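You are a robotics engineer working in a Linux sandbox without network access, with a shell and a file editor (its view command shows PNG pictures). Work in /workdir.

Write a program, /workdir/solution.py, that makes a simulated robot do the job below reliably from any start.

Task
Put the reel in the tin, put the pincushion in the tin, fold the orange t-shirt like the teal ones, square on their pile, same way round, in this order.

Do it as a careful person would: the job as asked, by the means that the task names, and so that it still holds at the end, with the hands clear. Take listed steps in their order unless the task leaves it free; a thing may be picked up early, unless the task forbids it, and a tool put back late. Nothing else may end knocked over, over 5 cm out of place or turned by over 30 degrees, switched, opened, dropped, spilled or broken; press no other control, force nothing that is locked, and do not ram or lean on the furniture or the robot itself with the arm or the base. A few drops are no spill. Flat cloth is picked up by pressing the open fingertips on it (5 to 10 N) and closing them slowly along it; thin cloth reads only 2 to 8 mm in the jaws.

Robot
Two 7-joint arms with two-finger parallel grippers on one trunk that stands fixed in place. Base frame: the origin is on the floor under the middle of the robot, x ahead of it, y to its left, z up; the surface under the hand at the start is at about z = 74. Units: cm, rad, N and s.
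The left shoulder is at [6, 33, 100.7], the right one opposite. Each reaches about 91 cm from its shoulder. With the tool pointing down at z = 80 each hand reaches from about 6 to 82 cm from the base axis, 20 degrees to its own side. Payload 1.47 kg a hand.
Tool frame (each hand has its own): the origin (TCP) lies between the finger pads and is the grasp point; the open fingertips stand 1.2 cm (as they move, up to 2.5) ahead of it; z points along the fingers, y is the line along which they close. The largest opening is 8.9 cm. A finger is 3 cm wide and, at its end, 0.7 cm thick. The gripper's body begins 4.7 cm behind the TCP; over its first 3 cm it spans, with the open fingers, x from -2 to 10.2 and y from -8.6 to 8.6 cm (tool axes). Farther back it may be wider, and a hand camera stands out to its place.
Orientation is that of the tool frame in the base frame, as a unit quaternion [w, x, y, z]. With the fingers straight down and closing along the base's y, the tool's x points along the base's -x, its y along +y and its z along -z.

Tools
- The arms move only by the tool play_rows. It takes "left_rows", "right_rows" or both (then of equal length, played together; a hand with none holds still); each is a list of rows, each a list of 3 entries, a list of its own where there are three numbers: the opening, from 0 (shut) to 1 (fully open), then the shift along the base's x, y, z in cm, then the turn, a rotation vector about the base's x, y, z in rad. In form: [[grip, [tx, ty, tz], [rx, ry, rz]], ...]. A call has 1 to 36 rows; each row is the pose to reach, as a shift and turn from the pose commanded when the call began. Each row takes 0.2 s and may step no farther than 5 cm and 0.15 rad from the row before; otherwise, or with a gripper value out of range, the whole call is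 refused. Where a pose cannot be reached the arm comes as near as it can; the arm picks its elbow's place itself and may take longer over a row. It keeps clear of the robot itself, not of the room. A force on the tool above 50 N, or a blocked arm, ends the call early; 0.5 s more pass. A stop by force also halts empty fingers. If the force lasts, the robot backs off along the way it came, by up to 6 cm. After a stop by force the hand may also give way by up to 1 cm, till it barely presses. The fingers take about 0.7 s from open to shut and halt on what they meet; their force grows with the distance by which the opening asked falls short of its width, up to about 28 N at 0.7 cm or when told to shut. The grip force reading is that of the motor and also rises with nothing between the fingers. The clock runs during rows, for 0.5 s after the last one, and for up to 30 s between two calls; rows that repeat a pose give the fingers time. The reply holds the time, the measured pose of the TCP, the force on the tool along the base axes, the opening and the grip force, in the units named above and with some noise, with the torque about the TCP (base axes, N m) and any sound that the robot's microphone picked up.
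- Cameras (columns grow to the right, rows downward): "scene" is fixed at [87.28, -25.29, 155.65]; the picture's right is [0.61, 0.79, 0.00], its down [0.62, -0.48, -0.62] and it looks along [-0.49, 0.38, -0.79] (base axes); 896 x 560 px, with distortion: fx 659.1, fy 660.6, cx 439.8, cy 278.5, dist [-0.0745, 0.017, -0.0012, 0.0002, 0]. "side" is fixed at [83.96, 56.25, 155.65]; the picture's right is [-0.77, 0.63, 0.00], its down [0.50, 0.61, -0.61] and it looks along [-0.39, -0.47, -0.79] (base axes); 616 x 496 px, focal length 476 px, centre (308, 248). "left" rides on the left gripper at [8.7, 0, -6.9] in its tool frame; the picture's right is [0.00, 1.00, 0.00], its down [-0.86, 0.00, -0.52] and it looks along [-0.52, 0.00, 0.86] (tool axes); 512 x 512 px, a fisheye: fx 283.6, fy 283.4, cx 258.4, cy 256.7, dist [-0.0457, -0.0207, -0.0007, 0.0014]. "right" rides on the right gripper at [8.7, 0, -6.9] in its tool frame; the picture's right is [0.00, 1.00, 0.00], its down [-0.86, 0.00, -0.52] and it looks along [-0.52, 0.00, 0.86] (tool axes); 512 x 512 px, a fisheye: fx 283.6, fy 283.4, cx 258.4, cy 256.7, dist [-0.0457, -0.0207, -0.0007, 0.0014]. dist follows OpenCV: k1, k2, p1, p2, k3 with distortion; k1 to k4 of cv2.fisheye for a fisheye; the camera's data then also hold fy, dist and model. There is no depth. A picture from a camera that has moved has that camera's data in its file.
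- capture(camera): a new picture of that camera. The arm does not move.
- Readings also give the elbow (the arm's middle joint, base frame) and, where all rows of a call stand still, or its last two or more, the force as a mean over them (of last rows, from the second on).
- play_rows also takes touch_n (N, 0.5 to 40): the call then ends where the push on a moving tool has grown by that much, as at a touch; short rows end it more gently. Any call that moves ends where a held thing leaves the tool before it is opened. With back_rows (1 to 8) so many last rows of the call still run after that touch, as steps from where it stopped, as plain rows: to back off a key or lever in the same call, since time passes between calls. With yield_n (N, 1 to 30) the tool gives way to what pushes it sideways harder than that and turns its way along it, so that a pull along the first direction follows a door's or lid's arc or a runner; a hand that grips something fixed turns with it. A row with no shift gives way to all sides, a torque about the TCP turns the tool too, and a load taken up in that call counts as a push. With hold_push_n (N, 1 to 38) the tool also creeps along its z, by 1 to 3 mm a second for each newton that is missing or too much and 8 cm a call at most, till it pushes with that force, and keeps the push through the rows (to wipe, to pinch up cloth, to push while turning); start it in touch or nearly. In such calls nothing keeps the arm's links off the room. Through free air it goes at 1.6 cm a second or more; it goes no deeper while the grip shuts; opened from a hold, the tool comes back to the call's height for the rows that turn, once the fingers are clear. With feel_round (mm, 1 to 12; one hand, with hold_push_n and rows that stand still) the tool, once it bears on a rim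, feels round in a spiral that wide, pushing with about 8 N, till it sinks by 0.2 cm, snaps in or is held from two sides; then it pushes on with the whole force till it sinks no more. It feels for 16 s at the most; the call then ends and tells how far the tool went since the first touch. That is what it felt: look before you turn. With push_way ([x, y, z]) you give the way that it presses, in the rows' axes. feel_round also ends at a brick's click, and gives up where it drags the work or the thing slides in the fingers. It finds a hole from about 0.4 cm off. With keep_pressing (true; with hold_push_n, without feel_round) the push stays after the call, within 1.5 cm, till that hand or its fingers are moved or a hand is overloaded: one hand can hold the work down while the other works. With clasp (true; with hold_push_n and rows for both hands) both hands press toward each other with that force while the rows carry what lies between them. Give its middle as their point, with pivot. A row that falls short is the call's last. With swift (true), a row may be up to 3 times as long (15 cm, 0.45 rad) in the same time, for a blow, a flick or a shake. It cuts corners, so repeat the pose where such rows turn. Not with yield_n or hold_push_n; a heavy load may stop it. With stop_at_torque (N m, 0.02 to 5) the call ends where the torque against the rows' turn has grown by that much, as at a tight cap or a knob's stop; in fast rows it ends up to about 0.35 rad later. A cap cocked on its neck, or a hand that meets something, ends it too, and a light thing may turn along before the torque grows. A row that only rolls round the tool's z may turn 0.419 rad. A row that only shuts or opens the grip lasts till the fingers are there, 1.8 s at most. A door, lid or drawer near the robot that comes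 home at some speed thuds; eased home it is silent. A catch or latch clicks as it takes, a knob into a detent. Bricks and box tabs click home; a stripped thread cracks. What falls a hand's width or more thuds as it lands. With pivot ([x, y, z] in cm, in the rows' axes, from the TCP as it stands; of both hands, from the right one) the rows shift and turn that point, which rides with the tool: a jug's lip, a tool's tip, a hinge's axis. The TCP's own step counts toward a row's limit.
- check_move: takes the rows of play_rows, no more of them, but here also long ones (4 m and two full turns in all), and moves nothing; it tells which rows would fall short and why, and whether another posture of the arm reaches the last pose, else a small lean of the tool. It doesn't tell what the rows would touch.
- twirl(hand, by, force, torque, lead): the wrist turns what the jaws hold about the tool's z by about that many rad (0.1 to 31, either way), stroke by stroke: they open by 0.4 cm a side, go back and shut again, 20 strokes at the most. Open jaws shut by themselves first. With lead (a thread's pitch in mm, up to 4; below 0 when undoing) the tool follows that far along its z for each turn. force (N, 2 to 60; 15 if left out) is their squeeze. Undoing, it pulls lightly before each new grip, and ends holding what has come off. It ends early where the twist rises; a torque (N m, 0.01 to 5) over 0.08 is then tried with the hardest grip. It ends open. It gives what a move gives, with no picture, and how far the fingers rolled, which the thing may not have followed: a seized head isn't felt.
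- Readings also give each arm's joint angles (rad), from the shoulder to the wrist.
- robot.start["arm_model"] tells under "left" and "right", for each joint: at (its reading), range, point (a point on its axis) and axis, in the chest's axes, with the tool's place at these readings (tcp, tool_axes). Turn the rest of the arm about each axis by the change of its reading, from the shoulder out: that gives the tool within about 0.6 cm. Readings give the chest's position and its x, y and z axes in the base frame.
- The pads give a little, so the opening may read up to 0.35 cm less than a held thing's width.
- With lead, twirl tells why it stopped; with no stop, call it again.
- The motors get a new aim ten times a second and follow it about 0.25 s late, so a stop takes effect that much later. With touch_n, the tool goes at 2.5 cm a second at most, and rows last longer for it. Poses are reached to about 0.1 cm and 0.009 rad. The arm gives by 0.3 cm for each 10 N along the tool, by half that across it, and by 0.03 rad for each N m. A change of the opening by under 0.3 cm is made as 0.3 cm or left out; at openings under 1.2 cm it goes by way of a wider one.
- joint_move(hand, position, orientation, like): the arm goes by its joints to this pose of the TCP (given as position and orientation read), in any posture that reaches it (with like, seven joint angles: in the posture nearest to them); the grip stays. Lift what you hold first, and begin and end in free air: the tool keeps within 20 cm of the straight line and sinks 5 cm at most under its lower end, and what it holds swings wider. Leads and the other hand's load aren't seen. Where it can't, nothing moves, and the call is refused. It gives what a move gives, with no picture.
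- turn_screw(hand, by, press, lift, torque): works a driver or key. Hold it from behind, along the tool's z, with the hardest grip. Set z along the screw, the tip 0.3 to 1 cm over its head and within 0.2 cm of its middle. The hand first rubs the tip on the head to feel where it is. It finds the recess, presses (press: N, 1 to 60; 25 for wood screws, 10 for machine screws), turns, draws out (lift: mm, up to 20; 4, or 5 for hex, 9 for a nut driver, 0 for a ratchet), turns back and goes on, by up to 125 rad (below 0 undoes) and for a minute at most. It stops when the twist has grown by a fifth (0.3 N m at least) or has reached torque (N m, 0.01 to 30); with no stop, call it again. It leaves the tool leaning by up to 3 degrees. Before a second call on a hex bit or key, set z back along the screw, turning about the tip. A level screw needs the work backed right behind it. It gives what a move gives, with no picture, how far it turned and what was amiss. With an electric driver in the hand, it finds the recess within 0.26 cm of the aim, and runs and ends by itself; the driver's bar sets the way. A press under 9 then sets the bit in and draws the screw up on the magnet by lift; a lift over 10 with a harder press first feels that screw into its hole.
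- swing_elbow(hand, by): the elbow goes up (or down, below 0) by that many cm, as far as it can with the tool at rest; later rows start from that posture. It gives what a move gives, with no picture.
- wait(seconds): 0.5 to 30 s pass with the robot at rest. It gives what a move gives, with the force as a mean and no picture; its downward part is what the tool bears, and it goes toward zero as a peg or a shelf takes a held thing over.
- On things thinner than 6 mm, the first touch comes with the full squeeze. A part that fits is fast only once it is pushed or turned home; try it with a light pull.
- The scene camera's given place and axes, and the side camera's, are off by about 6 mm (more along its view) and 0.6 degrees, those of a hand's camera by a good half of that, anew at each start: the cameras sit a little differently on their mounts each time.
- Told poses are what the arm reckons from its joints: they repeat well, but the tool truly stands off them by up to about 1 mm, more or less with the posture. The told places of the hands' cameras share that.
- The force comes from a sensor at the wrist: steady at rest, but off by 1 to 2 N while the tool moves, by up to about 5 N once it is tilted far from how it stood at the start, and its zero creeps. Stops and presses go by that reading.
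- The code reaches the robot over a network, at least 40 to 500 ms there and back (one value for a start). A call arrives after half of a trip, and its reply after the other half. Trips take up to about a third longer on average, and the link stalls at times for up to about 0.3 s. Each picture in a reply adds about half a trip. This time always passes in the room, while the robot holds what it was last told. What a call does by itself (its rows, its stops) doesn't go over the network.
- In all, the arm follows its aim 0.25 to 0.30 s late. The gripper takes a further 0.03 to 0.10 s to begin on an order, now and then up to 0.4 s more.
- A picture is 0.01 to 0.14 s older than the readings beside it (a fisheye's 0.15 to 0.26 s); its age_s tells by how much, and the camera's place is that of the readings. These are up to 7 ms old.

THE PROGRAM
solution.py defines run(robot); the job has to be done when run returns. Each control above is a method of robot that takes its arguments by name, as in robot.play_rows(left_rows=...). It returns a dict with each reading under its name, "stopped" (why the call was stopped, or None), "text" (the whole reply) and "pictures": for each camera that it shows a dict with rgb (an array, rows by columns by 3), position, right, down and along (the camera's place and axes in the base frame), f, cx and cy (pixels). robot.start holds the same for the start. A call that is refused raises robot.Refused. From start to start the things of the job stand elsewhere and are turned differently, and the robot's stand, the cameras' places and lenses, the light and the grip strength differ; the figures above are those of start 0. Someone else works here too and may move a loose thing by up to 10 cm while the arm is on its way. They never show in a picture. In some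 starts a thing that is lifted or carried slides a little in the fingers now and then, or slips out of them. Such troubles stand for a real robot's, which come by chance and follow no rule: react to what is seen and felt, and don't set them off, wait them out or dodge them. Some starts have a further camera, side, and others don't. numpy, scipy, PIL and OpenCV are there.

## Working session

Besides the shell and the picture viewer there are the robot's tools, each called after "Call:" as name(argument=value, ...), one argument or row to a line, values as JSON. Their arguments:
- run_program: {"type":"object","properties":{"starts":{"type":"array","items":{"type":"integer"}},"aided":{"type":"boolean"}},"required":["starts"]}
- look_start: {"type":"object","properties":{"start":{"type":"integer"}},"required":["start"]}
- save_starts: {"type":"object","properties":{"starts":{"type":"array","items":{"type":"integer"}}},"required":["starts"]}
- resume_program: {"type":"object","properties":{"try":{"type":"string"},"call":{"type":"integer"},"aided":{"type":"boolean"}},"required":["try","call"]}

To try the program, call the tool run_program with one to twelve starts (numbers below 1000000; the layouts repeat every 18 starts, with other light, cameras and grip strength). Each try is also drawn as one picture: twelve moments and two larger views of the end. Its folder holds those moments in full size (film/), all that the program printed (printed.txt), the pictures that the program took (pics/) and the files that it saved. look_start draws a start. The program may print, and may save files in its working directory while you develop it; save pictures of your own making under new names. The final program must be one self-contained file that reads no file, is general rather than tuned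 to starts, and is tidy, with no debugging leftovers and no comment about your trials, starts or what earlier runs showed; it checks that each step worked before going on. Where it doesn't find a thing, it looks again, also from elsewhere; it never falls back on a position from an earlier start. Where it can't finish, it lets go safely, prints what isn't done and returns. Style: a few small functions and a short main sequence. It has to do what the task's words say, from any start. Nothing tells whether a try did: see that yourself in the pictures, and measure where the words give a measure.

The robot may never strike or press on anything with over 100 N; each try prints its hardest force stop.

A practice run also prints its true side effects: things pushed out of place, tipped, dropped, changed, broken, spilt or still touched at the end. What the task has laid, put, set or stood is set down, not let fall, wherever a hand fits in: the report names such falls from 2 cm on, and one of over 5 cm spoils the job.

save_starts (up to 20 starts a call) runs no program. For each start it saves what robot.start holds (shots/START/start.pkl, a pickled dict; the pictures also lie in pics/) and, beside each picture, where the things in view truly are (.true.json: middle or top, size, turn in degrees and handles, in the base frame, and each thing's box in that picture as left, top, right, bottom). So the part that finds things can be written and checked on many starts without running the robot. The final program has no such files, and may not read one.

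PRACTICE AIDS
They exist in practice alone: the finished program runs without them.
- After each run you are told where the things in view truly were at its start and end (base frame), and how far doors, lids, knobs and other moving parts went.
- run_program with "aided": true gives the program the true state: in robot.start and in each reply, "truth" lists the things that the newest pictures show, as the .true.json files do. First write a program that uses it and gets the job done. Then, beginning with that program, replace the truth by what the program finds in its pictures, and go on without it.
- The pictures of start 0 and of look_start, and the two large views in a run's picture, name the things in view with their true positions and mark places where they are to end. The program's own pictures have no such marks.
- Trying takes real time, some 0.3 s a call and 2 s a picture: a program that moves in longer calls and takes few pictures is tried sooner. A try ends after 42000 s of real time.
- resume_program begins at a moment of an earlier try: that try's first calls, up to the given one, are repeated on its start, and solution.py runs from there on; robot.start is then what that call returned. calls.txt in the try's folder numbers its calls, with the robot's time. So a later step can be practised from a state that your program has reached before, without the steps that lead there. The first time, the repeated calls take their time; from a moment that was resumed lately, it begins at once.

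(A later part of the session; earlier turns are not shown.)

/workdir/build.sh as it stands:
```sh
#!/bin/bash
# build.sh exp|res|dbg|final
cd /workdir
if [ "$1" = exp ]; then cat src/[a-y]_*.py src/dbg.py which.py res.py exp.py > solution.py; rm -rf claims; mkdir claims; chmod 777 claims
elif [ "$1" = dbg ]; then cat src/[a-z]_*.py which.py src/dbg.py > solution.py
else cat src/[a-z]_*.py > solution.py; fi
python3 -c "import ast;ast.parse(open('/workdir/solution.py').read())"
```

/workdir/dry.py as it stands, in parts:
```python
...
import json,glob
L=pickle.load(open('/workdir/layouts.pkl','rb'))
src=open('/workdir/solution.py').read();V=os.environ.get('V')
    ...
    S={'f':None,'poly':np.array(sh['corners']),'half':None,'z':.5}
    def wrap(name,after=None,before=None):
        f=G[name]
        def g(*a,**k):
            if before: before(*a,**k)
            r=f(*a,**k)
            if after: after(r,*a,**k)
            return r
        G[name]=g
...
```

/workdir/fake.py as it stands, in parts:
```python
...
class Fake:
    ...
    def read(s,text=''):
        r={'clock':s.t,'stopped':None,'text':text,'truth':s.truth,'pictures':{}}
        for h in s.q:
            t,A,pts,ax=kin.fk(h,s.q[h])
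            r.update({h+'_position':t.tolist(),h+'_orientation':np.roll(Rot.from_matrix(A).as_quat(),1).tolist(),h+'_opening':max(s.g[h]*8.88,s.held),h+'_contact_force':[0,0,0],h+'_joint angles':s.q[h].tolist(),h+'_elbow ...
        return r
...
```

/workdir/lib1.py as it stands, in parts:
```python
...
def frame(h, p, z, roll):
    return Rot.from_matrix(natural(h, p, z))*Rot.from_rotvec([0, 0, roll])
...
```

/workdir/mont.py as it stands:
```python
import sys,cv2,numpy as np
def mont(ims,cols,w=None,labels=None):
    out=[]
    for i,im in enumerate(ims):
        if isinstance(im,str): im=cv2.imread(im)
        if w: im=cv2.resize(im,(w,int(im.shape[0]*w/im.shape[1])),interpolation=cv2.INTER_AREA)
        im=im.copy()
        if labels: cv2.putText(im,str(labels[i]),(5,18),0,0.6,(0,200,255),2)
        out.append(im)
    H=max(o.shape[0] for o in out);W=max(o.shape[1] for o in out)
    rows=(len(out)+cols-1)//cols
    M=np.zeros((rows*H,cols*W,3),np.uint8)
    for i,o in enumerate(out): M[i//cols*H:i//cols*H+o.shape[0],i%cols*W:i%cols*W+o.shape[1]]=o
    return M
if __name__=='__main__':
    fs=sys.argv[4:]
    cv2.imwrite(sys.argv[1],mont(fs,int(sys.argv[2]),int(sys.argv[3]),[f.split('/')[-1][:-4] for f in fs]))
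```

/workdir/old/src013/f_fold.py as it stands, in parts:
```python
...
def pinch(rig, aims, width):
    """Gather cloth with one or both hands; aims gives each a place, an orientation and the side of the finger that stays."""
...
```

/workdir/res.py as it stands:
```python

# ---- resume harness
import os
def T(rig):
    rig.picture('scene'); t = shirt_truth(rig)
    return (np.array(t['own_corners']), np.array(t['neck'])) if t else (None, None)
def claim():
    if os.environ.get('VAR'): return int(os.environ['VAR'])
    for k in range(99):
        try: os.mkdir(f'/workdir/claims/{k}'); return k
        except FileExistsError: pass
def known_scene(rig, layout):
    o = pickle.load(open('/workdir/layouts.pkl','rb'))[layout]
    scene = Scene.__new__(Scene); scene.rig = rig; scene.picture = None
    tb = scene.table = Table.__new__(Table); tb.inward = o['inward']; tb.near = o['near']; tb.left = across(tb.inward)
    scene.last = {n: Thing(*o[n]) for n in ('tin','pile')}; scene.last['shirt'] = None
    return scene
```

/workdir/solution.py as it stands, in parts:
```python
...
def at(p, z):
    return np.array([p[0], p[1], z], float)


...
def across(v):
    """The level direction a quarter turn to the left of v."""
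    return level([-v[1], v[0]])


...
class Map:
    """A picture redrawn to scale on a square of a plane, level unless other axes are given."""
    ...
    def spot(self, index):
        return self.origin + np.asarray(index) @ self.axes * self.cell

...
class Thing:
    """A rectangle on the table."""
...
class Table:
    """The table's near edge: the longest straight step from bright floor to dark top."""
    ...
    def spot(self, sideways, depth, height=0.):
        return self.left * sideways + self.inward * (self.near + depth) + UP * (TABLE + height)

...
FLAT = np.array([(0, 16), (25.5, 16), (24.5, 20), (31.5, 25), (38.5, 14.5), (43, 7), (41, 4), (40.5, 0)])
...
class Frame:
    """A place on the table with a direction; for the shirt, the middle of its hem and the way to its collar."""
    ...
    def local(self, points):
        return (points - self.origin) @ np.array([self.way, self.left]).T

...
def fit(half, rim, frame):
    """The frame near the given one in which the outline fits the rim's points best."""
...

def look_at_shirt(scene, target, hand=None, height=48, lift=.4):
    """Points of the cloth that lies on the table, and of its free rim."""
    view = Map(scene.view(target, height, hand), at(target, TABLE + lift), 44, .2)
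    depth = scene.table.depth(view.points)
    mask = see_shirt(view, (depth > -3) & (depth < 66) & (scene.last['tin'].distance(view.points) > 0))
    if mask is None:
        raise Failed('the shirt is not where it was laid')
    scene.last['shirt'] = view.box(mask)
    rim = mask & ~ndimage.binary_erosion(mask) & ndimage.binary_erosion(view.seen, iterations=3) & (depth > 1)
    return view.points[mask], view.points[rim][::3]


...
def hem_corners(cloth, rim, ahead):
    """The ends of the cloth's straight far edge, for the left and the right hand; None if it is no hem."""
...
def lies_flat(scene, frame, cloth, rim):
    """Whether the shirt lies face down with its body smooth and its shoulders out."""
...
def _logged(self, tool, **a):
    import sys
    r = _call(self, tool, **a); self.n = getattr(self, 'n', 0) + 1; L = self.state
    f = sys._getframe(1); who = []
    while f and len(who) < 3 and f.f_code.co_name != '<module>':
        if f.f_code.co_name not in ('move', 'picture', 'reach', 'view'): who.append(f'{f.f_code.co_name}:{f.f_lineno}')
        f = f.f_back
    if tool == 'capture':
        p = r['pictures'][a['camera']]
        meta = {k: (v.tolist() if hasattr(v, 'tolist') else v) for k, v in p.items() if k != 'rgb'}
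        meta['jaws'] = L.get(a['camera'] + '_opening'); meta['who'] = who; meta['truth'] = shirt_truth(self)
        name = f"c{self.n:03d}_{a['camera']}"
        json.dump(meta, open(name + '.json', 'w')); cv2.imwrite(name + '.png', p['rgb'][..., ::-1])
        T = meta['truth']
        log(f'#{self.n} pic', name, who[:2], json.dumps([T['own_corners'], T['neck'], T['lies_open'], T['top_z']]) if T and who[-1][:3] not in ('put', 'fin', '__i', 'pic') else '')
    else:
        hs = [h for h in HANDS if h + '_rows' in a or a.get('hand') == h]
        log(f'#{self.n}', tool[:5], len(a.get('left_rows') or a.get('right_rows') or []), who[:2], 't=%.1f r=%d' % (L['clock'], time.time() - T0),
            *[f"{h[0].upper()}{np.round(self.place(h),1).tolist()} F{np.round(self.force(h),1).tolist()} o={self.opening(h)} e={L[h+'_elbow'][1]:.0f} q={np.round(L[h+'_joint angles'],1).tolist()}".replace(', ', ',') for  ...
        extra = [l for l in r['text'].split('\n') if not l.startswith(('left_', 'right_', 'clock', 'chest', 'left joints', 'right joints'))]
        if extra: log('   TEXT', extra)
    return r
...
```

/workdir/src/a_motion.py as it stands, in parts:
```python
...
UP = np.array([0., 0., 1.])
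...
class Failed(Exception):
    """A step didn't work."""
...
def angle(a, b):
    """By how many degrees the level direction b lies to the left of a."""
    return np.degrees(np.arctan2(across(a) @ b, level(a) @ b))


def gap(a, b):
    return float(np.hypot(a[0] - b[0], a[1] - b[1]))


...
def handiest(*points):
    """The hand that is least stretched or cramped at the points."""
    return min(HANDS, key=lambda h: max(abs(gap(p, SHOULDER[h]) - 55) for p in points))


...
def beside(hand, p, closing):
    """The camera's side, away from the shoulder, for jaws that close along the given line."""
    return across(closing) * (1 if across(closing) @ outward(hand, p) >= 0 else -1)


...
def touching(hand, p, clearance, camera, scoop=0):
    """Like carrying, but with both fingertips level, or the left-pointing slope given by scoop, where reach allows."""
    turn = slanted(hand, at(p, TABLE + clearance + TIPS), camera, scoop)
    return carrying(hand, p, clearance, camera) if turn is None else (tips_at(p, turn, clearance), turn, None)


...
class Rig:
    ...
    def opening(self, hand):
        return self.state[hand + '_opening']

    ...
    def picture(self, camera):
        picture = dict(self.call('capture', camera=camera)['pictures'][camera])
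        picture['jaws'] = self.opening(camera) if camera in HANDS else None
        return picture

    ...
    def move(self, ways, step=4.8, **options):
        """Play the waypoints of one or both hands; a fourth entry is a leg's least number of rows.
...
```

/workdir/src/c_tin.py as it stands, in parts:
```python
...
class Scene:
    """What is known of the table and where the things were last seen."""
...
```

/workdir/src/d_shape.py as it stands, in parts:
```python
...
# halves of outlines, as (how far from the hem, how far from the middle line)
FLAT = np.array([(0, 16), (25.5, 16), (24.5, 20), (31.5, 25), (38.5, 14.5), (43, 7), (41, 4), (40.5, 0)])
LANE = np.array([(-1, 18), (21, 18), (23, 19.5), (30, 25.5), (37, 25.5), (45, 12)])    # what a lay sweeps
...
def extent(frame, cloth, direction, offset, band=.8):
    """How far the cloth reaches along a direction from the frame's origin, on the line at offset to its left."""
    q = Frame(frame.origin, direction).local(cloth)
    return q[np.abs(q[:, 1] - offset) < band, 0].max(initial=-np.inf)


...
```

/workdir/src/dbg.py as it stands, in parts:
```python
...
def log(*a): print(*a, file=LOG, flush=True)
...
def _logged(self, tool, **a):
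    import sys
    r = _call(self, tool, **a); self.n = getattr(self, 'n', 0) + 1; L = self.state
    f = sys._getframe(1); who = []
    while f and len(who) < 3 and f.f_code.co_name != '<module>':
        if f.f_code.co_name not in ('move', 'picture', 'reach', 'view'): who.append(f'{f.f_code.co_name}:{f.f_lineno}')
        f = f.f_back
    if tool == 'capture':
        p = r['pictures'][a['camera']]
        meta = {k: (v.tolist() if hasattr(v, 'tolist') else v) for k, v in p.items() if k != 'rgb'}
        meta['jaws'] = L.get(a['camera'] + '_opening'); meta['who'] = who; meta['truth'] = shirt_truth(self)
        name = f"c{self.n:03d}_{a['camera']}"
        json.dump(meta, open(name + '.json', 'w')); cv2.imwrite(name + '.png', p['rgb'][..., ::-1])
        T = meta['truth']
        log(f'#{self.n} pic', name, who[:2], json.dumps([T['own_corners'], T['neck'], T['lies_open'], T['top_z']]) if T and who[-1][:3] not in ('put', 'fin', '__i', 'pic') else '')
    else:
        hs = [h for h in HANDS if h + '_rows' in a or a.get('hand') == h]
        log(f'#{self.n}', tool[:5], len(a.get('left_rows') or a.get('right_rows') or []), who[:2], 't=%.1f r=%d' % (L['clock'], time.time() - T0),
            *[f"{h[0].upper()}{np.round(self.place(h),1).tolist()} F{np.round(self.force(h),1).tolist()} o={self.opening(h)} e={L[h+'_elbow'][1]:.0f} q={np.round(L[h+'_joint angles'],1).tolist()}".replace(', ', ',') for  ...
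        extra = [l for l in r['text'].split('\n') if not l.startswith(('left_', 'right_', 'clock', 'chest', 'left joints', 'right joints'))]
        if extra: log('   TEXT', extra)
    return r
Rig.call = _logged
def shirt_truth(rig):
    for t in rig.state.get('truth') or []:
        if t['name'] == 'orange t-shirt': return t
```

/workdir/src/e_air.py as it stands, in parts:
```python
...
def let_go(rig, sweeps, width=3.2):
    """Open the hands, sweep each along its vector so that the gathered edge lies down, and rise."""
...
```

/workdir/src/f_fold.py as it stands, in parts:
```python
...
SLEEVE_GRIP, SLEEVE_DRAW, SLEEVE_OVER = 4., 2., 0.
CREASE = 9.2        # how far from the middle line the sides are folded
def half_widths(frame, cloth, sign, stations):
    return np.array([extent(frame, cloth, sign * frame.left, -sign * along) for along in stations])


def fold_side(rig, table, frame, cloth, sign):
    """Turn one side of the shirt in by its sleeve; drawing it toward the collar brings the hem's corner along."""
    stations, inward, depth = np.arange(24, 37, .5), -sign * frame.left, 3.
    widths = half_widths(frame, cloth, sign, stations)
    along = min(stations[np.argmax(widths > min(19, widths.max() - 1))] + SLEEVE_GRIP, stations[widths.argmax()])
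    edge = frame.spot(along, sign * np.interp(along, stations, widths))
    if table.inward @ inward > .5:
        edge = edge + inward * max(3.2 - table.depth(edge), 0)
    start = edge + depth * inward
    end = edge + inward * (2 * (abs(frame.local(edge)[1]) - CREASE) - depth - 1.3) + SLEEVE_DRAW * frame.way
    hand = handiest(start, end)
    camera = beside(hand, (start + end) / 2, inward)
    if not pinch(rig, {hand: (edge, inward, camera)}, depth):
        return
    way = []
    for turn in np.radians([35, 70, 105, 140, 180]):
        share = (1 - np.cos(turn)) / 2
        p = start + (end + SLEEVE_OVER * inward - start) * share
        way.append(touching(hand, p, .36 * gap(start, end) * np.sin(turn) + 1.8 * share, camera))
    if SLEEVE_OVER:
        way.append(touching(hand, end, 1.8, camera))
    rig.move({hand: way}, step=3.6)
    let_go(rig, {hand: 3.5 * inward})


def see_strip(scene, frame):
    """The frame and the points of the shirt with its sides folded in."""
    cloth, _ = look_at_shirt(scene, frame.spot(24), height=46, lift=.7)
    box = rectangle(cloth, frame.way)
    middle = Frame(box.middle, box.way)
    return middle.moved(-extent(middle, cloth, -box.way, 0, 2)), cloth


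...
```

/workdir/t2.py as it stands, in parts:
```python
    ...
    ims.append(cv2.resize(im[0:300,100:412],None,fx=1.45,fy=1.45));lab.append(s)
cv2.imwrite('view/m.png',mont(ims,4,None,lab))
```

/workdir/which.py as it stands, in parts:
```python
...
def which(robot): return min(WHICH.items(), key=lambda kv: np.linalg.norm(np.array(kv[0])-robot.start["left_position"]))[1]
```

```bash
cd /workdir && ./build.sh final && cp solution.py /tmp/final.py && ./build.sh dbg && cat > t3.py <<'EOF'
import sys,glob,json,pickle,cv2,numpy as np
from mont import mont
G={};exec(open('/tmp/final.py').read(),G);globals().update({k:v for k,v in G.items() if not k.startswith('__')})
L=pickle.load(open('layouts.pkl','rb'))
def load(f):
    m=json.load(open(f[:-4]+'.json'));m['rgb']=cv2.imread(f)[...,::-1].copy();return m
class Sc:
    def __init__(s,i,m):
        o=L[i%18];s.table=tb=Table.__new__(Table);tb.inward=o['inward'];tb.near=o['near'];tb.left=across(tb.inward)
        s.last={'tin':Thing(np.array([0,0,0.]),tb.inward,1,1)};s.picture=m
    def view(s,*a):return s.picture
if __name__=='__main__':
  ims=[];labs=[]
  for i in map(int,sys.argv[2:]):
    fs=[f for f in sorted(glob.glob(f'runs/{sys.argv[1]}_start{i}/c*_*t.png')) if any('look_at_shirt' in w for w in json.load(open(f[:-4]+'.json'))['who'])][:2]
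    for k,f in enumerate(fs):
        m=load(f);T=m['truth']
        if not T: continue
        sc=Sc(i,m);c=np.array(T['own_corners']);tg=at(c.mean(0),74)
        try: cloth,rim=look_at_shirt(sc,tg)
        except Failed: print(i,k,'fail');continue
        v=Map(m,at(tg,74.4),36,.2,rows=(-1,0,0),columns=(0,-1,0));im=v.rgb[...,::-1].copy()
        px=lambda p:tuple(((np.array(p)-v.origin)@v.axes.T/v.cell).astype(int)[::-1].tolist())
        for n,p in enumerate(c): cv2.putText(im,str(n),px(p),0,.45,(255,255,255),1)
        if k==0:
            h=hem_corners(cloth,rim,sc.table.inward)
            if h:
                for p in h.values(): cv2.circle(im,px(p),4,(0,255,0),1)
            print(i,'hem',h and {a:(p-c[0 if a=='left' else 1])[:2].round(1).tolist() for a,p in h.items()})
        else:
            f0=Frame(c[:2].mean(0)+[2,-2,0],-sc.table.inward);fr=fit(FLAT,rim,f0)
            P=[px(fr.spot(a,b)) for a,b in np.concatenate([FLAT,FLAT[::-1]*(1,-1)])];cv2.polylines(im,[np.array(P)],True,(0,255,0),1)
            print(i,'flat',lies_flat(sc,fr,cloth,rim),fr.local(c).round(1).tolist())
        ims.append(im);labs.append(f'{i} {k}')
  cv2.imwrite('view/m.png',mont(ims,6,None,labs))
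EOF
python3 t3.py 009 0 1 2 5 7 8 9 11 12 14 15 16
```

```text
0 hem {'left': [1.0, 2.1], 'right': [1.1, -1.0]}
0 flat True [[0.8, -13.9], [1.7, 15.5], [38.6, 15.4], [34.5, -15.4]]
1 hem {'left': [1.4, 0.5], 'right': [1.5, -1.1]}
1 flat True [[0.9, -15.1], [1.3, 14.3], [34.7, 23.1], [34.8, -13.7]]
2 hem {'left': [0.1, -0.5], 'right': [-0.6, -0.6]}
2 flat False [[-0.4, -13.2], [0.2, 15.6], [36.6, 11.4], [32.1, -22.8]]
5 hem {'left': [0.8, 1.7], 'right': [0.6, -0.7]}
5 flat False [[19.5, -4.5], [-5.8, -15.6], [21.3, 6.7], [34.1, -13.3]]
7 hem {'left': [1.2, 0.7], 'right': [1.7, -0.9]}
7 flat True [[0.8, -14.8], [1.6, 15.1], [34.3, 24.6], [34.9, -21.6]]
8 hem {'left': [1.4, 1.0], 'right': [2.0, -0.7]}
8 flat True [[1.2, -15.2], [2.2, 15.1], [35.2, 22.0], [36.0, -13.5]]
11 hem {'left': [1.5, -1.1], 'right': [0.8, -0.5]}
11 flat False [[0.9, -15.0], [1.0, 15.5], [37.2, 12.8], [31.2, -21.3]]
12 hem {'left': [0.3, 0.1], 'right': [0.3, -0.3]}
12 flat True [[0.3, -14.5], [0.3, 14.6], [31.6, 22.3], [30.4, -19.8]]
14 hem {'left': [0.5, 0.4], 'right': [0.6, -0.3]}
14 flat False [[19.3, -7.6], [-8.1, -12.7], [22.4, 2.8], [27.8, -5.4]]
15 hem {'left': [1.9, 1.0], 'right': [1.4, -1.2]}
15 flat True [[1.9, -14.4], [1.4, 15.0], [37.7, 18.1], [35.8, -16.1]]
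16 hem {'left': [0.7, 0.6], 'right': [0.9, -0.8]}
16 flat True [[0.1, -14.7], [0.9, 14.6], [37.0, 19.0], [34.0, -21.3]]
```

View /workdir/view/m.png

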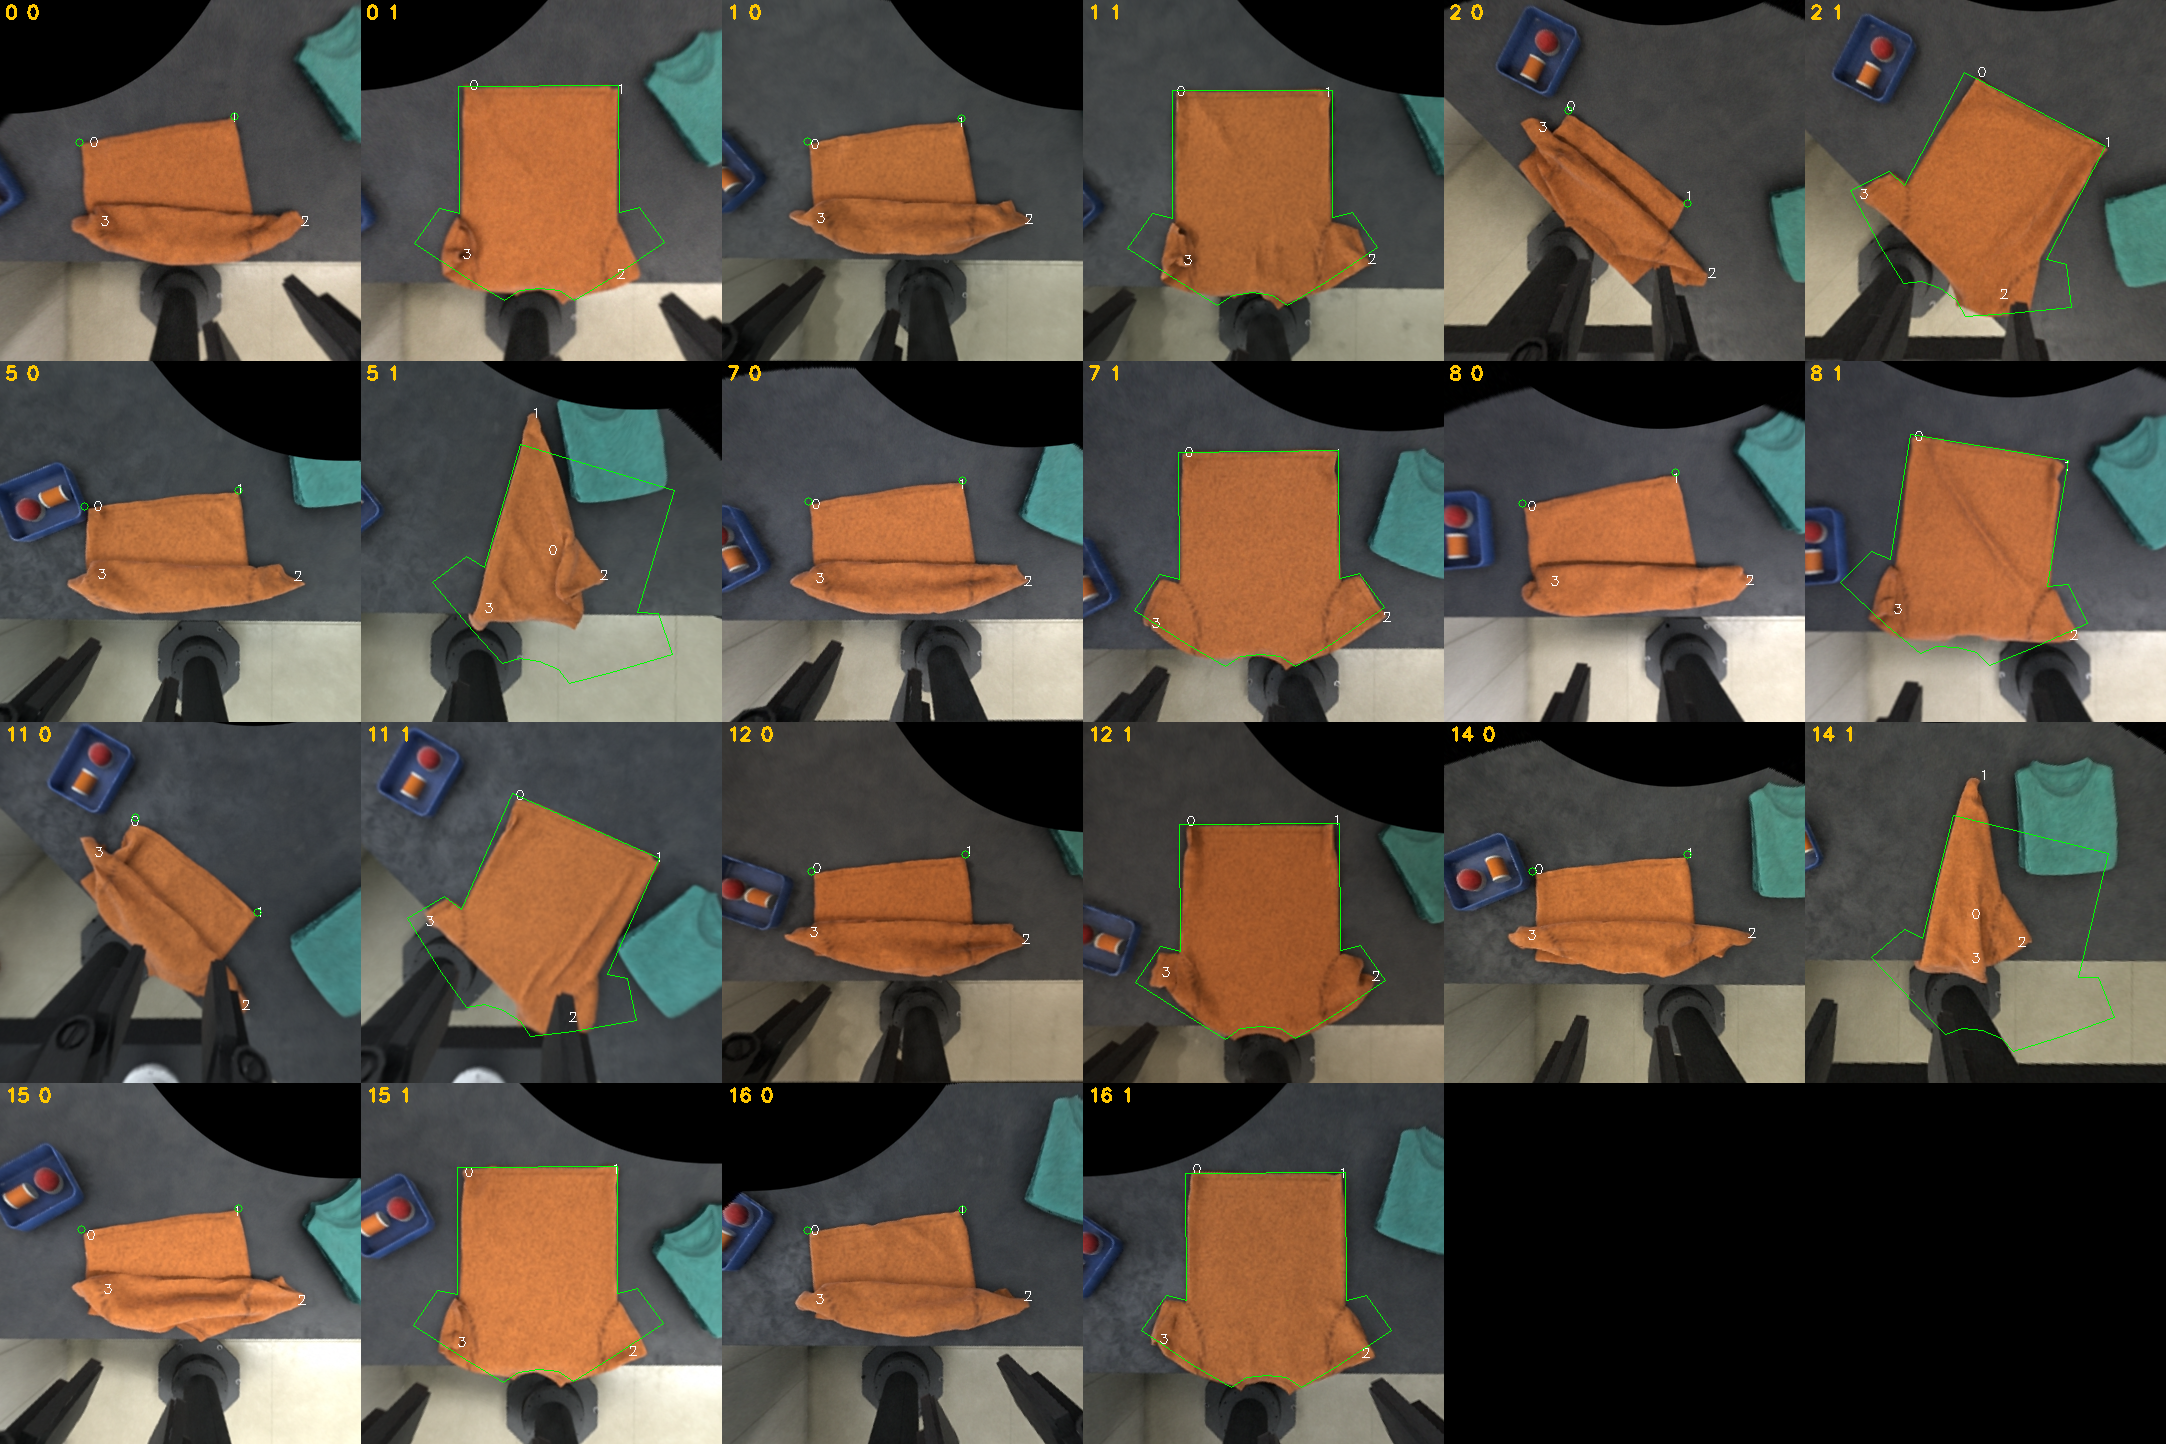

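```bash
cd /workdir && python3 - <<'EOF'
def sub(f,a,b,n=1):
    s=open(f).read();assert s.count(a)>=1,(f,a);open(f,'w').write(s.replace(a,b,n))
F='src/f_fold.py'
s=open(F).read()
a=s.index('def fold_side(');b=s.index('def see_strip')
s=s[:a]+'''def turn_in(rig, table, frame, edge, draw, over):
    """Carry a point of the shirt's side over the crease, drawing it toward the collar by so much."""
    inward, depth = -np.sign(frame.local(edge)[1]) * frame.left, 3.
    if table.inward @ inward > .5:
        edge = edge + inward * max(3.2 - table.depth(edge), 0)
    start = edge + depth * inward
    end = edge + inward * (2 * (abs(frame.local(edge)[1]) - CREASE) - depth - 1.3) + draw * frame.way
    hand = handiest(start, end)
    camera = beside(hand, (start + end) / 2, inward)
    if not pinch(rig, {hand: (edge, inward, camera)}, depth):
        return
    way = []
    for turn in np.radians([35, 70, 105, 140, 180]):
        share = (1 - np.cos(turn)) / 2
        p = start + (end + over * inward - start) * share
        way.append(touching(hand, p, .36 * gap(start, end) * np.sin(turn) + 1.8 * share, camera))
    if over:
        way.append(touching(hand, end, 1.8, camera))
    rig.move({hand: way}, step=3.6)
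    let_go(rig, {hand: 3.5 * inward})


def fold_side(rig, table, frame, cloth, sign):
    """Turn one side of the shirt in by its sleeve; drawing it toward the collar brings the hem's corner along."""
    stations = np.arange(24, 37, .5)
    widths = half_widths(frame, cloth, sign, stations)
    along = min(stations[np.argmax(widths > min(19, widths.max() - 1))] + SLEEVE_GRIP, stations[widths.argmax()])
    turn_in(rig, table, frame, frame.spot(along, sign * np.interp(along, stations, widths)), SLEEVE_DRAW, SLEEVE_OVER)


'''+s[b:]
open(F,'w').write(s)
sub('src/d_shape.py','FLAT = np.array([(0, 16), (25.5, 16), (24.5, 20)','FLAT = np.array([(0, 15.7), (25.5, 15.7), (24.5, 20)')
s=open('src/dbg.py').read()
s=s[:s.index('def shirt_truth')]+'''def shirt_truth(rig):
    for t in rig.state.get('truth') or []:
        if t['name'] == 'orange t-shirt': return t
S = {}
def r1(x): return str(np.round(x, 1).tolist()).replace(', ', ',')
def hook(name, after=None, before=None):
    f = globals()[name]
    def g(*a, **k):
        if before: before(*a, **k)
        r = f(*a, **k)
        if after:
            try: after(r, *a, **k)
            except Exception as e: log('M hook', name, repr(e))
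        return r
    globals()[name] = g
_init = Scene.__init__
def _scene(self, rig): S['rig'] = rig; S['scene'] = self; _init(self, rig)
Scene.__init__ = _scene
def snap(*a, **k): S['rig'].picture('scene')
def rel(f): tb = S['scene'].table; return f'(s{f.origin @ tb.left:.1f} d{tb.depth(f.origin):.1f} a{angle(tb.inward, f.way):.0f})'
def tr(frame=None):
    T = shirt_truth(S['rig'])
    if T: P = np.array(T['own_corners'] + [T['neck']]); return r1(P if frame is None else frame.local(P)) + f" z{T['top_z']}"
def teal(frame):
    return [(r1(frame.local(np.array(t['centre']))), t.get('turn'), round(angle(UP[::-1], frame.way))) for t in S['rig'].state.get('truth') or [] if 'teal' in t['name']]
def profile(frame, cloth, stations): return ' '.join(r1(half_widths(frame, cloth, s, stations)) for s in (1, -1))
def clock(): return 't%.0f' % S['rig'].state['clock']
hook('choose_lanes', lambda r, *a: log('M lanes', clock(), rel(r[0]), rel(r[1])))
hook('slide_tin', lambda r, *a: log('M tin slid'))
hook('take_flap', lambda r, rig, p, w: log('M flap', r, r1(p), 'o', rig.opening(r[0]), 'S3', r1(shirt_truth(rig)['own_corners'][3]) if shirt_truth(rig) else ''))
hook('lowest_tip', lambda r, rig, top: log('M tip', None if r is None else r1(r), 'S2,h1', r1(shirt_truth(rig)['own_corners'][2:0:-1]) if shirt_truth(rig) else ''))
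hook('take_other_sleeve', lambda r, rig, *a: (log('M other', r, rig.opening('left'), rig.opening('right')), snap()))
hook('hem_corners', lambda r, *a: log('M hem', clock(), r and r1(gap(*r.values()))))
hook('pinch', lambda r, rig, grips, *a: log('M grip', r, [rig.opening(h) for h in grips]))
hook('lies_flat', lambda r, scene, frame, *a: log('M flat', clock(), r, rel(frame), tr(frame)))
hook('slide', lambda r, rig, a, b: log('M slide', rel(a), rel(b)))
hook('turn_in', lambda r, rig, table, frame, edge, *a: (log('M side', r1(frame.local(edge))), snap()))
hook('see_strip', lambda r, *a: log('M strip', clock(), rel(r[0]), profile(*r, (2, 10, 20, 30, 37)), 'L', r1([extent(*r, r[0].way, s) for s in (6.8, 0, -6.8)])))
hook('see_bundle', lambda r, *a: log('M bundle', clock(), rel(r[0]), r1([r[1].length, r[1].width]), profile(r[0], r[2], (-8, 0, 8)), tr(r[0])))
hook('run_up', lambda r, scene, pile: log('M run_up', rel(r), rel(pile), teal(pile)))
hook('draw_onto_pile', snap)
def _piled(r, scene, pile):
    log('M pile', clock(), r1(pile.local(r.middle)), r1(angle(pile.way, r.way)), r1([r.length, r.width]), teal(pile), tr(pile)); snap()
hook('check_pile', _piled)
VAR = {'A': (99, 3, 0), 'B': (4, 2, 0), 'C': (1.5, 1.5, 0), 'D': (4, 1, 3), 'F': (4, 3.5, 0), 'G': (99, 0, 0)}
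PLAN = {0: 'A', 1: 'B', 5: 'C', 6: 'D', 7: 'F', 9: 'G', 15: 'A', 16: 'G', 3: 'D', 8: 'F', 2: 'B', 11: 'C'}
def _hem_first(rig, table, frame, cloth, sign):
    w = half_widths(frame, cloth, sign, [2.5, 30])
    if S['var'] == 'G' and w[0] > 14: turn_in(rig, table, frame, frame.spot(2.5, sign * w[0]), 0, 1)
hook('fold_side', before=_hem_first)
_run = run
def run(robot):
    global SLEEVE_GRIP, SLEEVE_DRAW, SLEEVE_OVER
    S['var'] = PLAN.get(which(robot), 'B'); SLEEVE_GRIP, SLEEVE_DRAW, SLEEVE_OVER = VAR[S['var']]; log('M var', S['var'])
    _run(robot)
'''
s=s.replace("not in ('move', 'picture', 'reach', 'view')","not in ('move', 'picture', 'reach', 'view', 'g', '<lambda>')")
open('src/dbg.py','w').write(s)
EOF
sed -i "s/    def wrap(name,after=None,before=None):/    def wrap(name,after=None,before=None):/" dry.py; ./build.sh dbg; V=1 python3 dry.py 9 | cut -c1-200; python3 -c "
import json,glob
for t in json.load(open(glob.glob('/workdir/shots/7/pics/*scene.true.json')[0]))['things']: print({k:v for k,v in t.items() if k not in('box','corners')})" | cut -c1-330
```

```text
== 9
  lanes (s-7 d40 a180) (s-7 d40 a180) short 0 pile (s-42 d22 a24)
  tip err [-0.   0.1  0.2]
  slide (s-8 d22 a-178) (s-8 d30 a180)
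  across (s-8 d48 a-180) pull 10
  slide (s-8 d27 a0) (s-15 d11 a18)
  t 180
     M var G
     M lanes t7 (s-7.3 d40.0 a180) (s-7.3 d40.0 a180)
     M flap ('right', -1) [76.7,-23.5,75.0] o 0.3 S3
     M flap ('left', 1) [48.3,-7.3,74.0] o 0.3 S3
     M tip [57.9,10.2,92.2] S2,h1
     M other True 0.3 0.3
     M hem t65 31.5
     M grip True [0.3, 0.3]
     M flat t84 True (s-7.7 d39.5 a-178) None
     M grip True [0.3]
     M side [2.5,-15.9]
     M grip True [0.3]
     M side [31.0,-25.1]
     M grip True [0.3]
     M side [2.5,15.8]
     M grip True [0.3]
     M side [30.5,24.9]
     M strip t127 (s-7.8 d39.6 a-178) [9.7,9.7,9.6,9.5,9.3] [10.0,9.8,9.7,9.4,9.4] L [42.7,41.3,42.3]
     M slide (s-8.3 d21.6 a-178) (s-7.6 d29.6 a180)
     M strip t136 (s-7.5 d47.6 a-180) [9.8,9.6,9.7,9.4,9.4] [9.8,9.8,9.7,9.4,9.4] L [42.6,41.2,42.7]
     M grip True [0.3, 0.3]
     M bundle t155 (s-7.6 d26.6 a0) [22.1,19.4] [9.8,9.7,9.5] [9.8,9.7,9.6] None
     M run_up (s-15.5 d10.9 a18) (s-42.3 d21.8 a24) []
     M slide (s-7.6 d26.6 a0) (s-15.5 d10.9 a18)
     M bundle t164 (s-15.5 d10.9 a16) [22.3,19.5] [9.9,9.7,9.6] [10.0,9.7,9.6] None
     M run_up (s-15.5 d10.9 a18) (s-42.3 d21.8 a24) []
     M grip True [0.3]
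     M pile t176 [0.0,0.1] -0.3 [22.3,19.4] [] None
{'name': 'reel', 'centre': [51.0, 28.7, 75.5], 'size': [3.0, 3.0, 4.4], 'yaw': 43.0, 'tilt': 90, 'foot_top_z': [74.0, 77.0]}
{'name': 'mending tin', 'top': [54.7, 47.5, 74.4], 'size': [10.4, 13.4], 'yaw': -63.0}
{'name': 'pincushion', 'centre': [48.4, -28.3, 75.6], 'size': [4.2, 4.2, 3.3], 'yaw': -25.0, 'tilt': 0, 'foot_top_z': [74.0, 77.3]}
{'name': 'orange t-shirt', 'centre': [62.7, 9.2, 76.6], 'top_z': 81.3, 'own_corners': [[64.4, 8.4, 74.1], [61.3, 14.3, 74.1], [59.2, 18.0, 74.5], [68.9, 1.5, 74.1]], 'lies_open': 0.24, 'neck': [63.2, 20.7, 74.1]}
{'name': 'tin', 'centre': [54.7, 47.5, 75.7], 'size': [11.0, 14.0, 3.5], 'yaw': -63.0, 'tilt': 0, 'foot_top_z': [74.0, 77.5]}
{'name': 'folded teal t-shirt', 'centre': [69.1, -16.2, 77.1], 'size': [18.9, 22.9, 2.1], 'yaw': -110.0, 'tilt': 0, 'foot_top_z': [76.1, 78.2]}
{'name': 'folded teal t-shirt', 'centre': [69.6, -16.9, 75.0], 'size': [18.9, 22.9, 2.1], 'yaw': -113.0, 'tilt': 0, 'foot_top_z': [73.8, 76.2]}
```

```bash
cd /workdir && python3 - <<'EOF'
s=open('src/dbg.py').read()
s=s.replace("t.get('turn'), round(angle(UP[::-1], frame.way))) for","round((t['yaw'] + 90 - angle(UP[::-1], frame.way) + 90) % 180 - 90)) for")
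s=s.replace("    return r\nRig.call","    if L['clock'] > 320 and not S.get('late') and tool == 'capture': S['late'] = 1; raise Failed('time')\n    return r\nRig.call")
open('src/dbg.py','w').write(s)
EOF
./build.sh dbg; python3 dry.py 3 | tail -3
```

```text
  tin [-6. -0.]
  t 169
    #72 play_ 21 ['fold_across:1240', 'fold:1257']  ['!! right q3 0.2 q4 1.79 q5 0.2 q6 0.5 q7 2.7']
```

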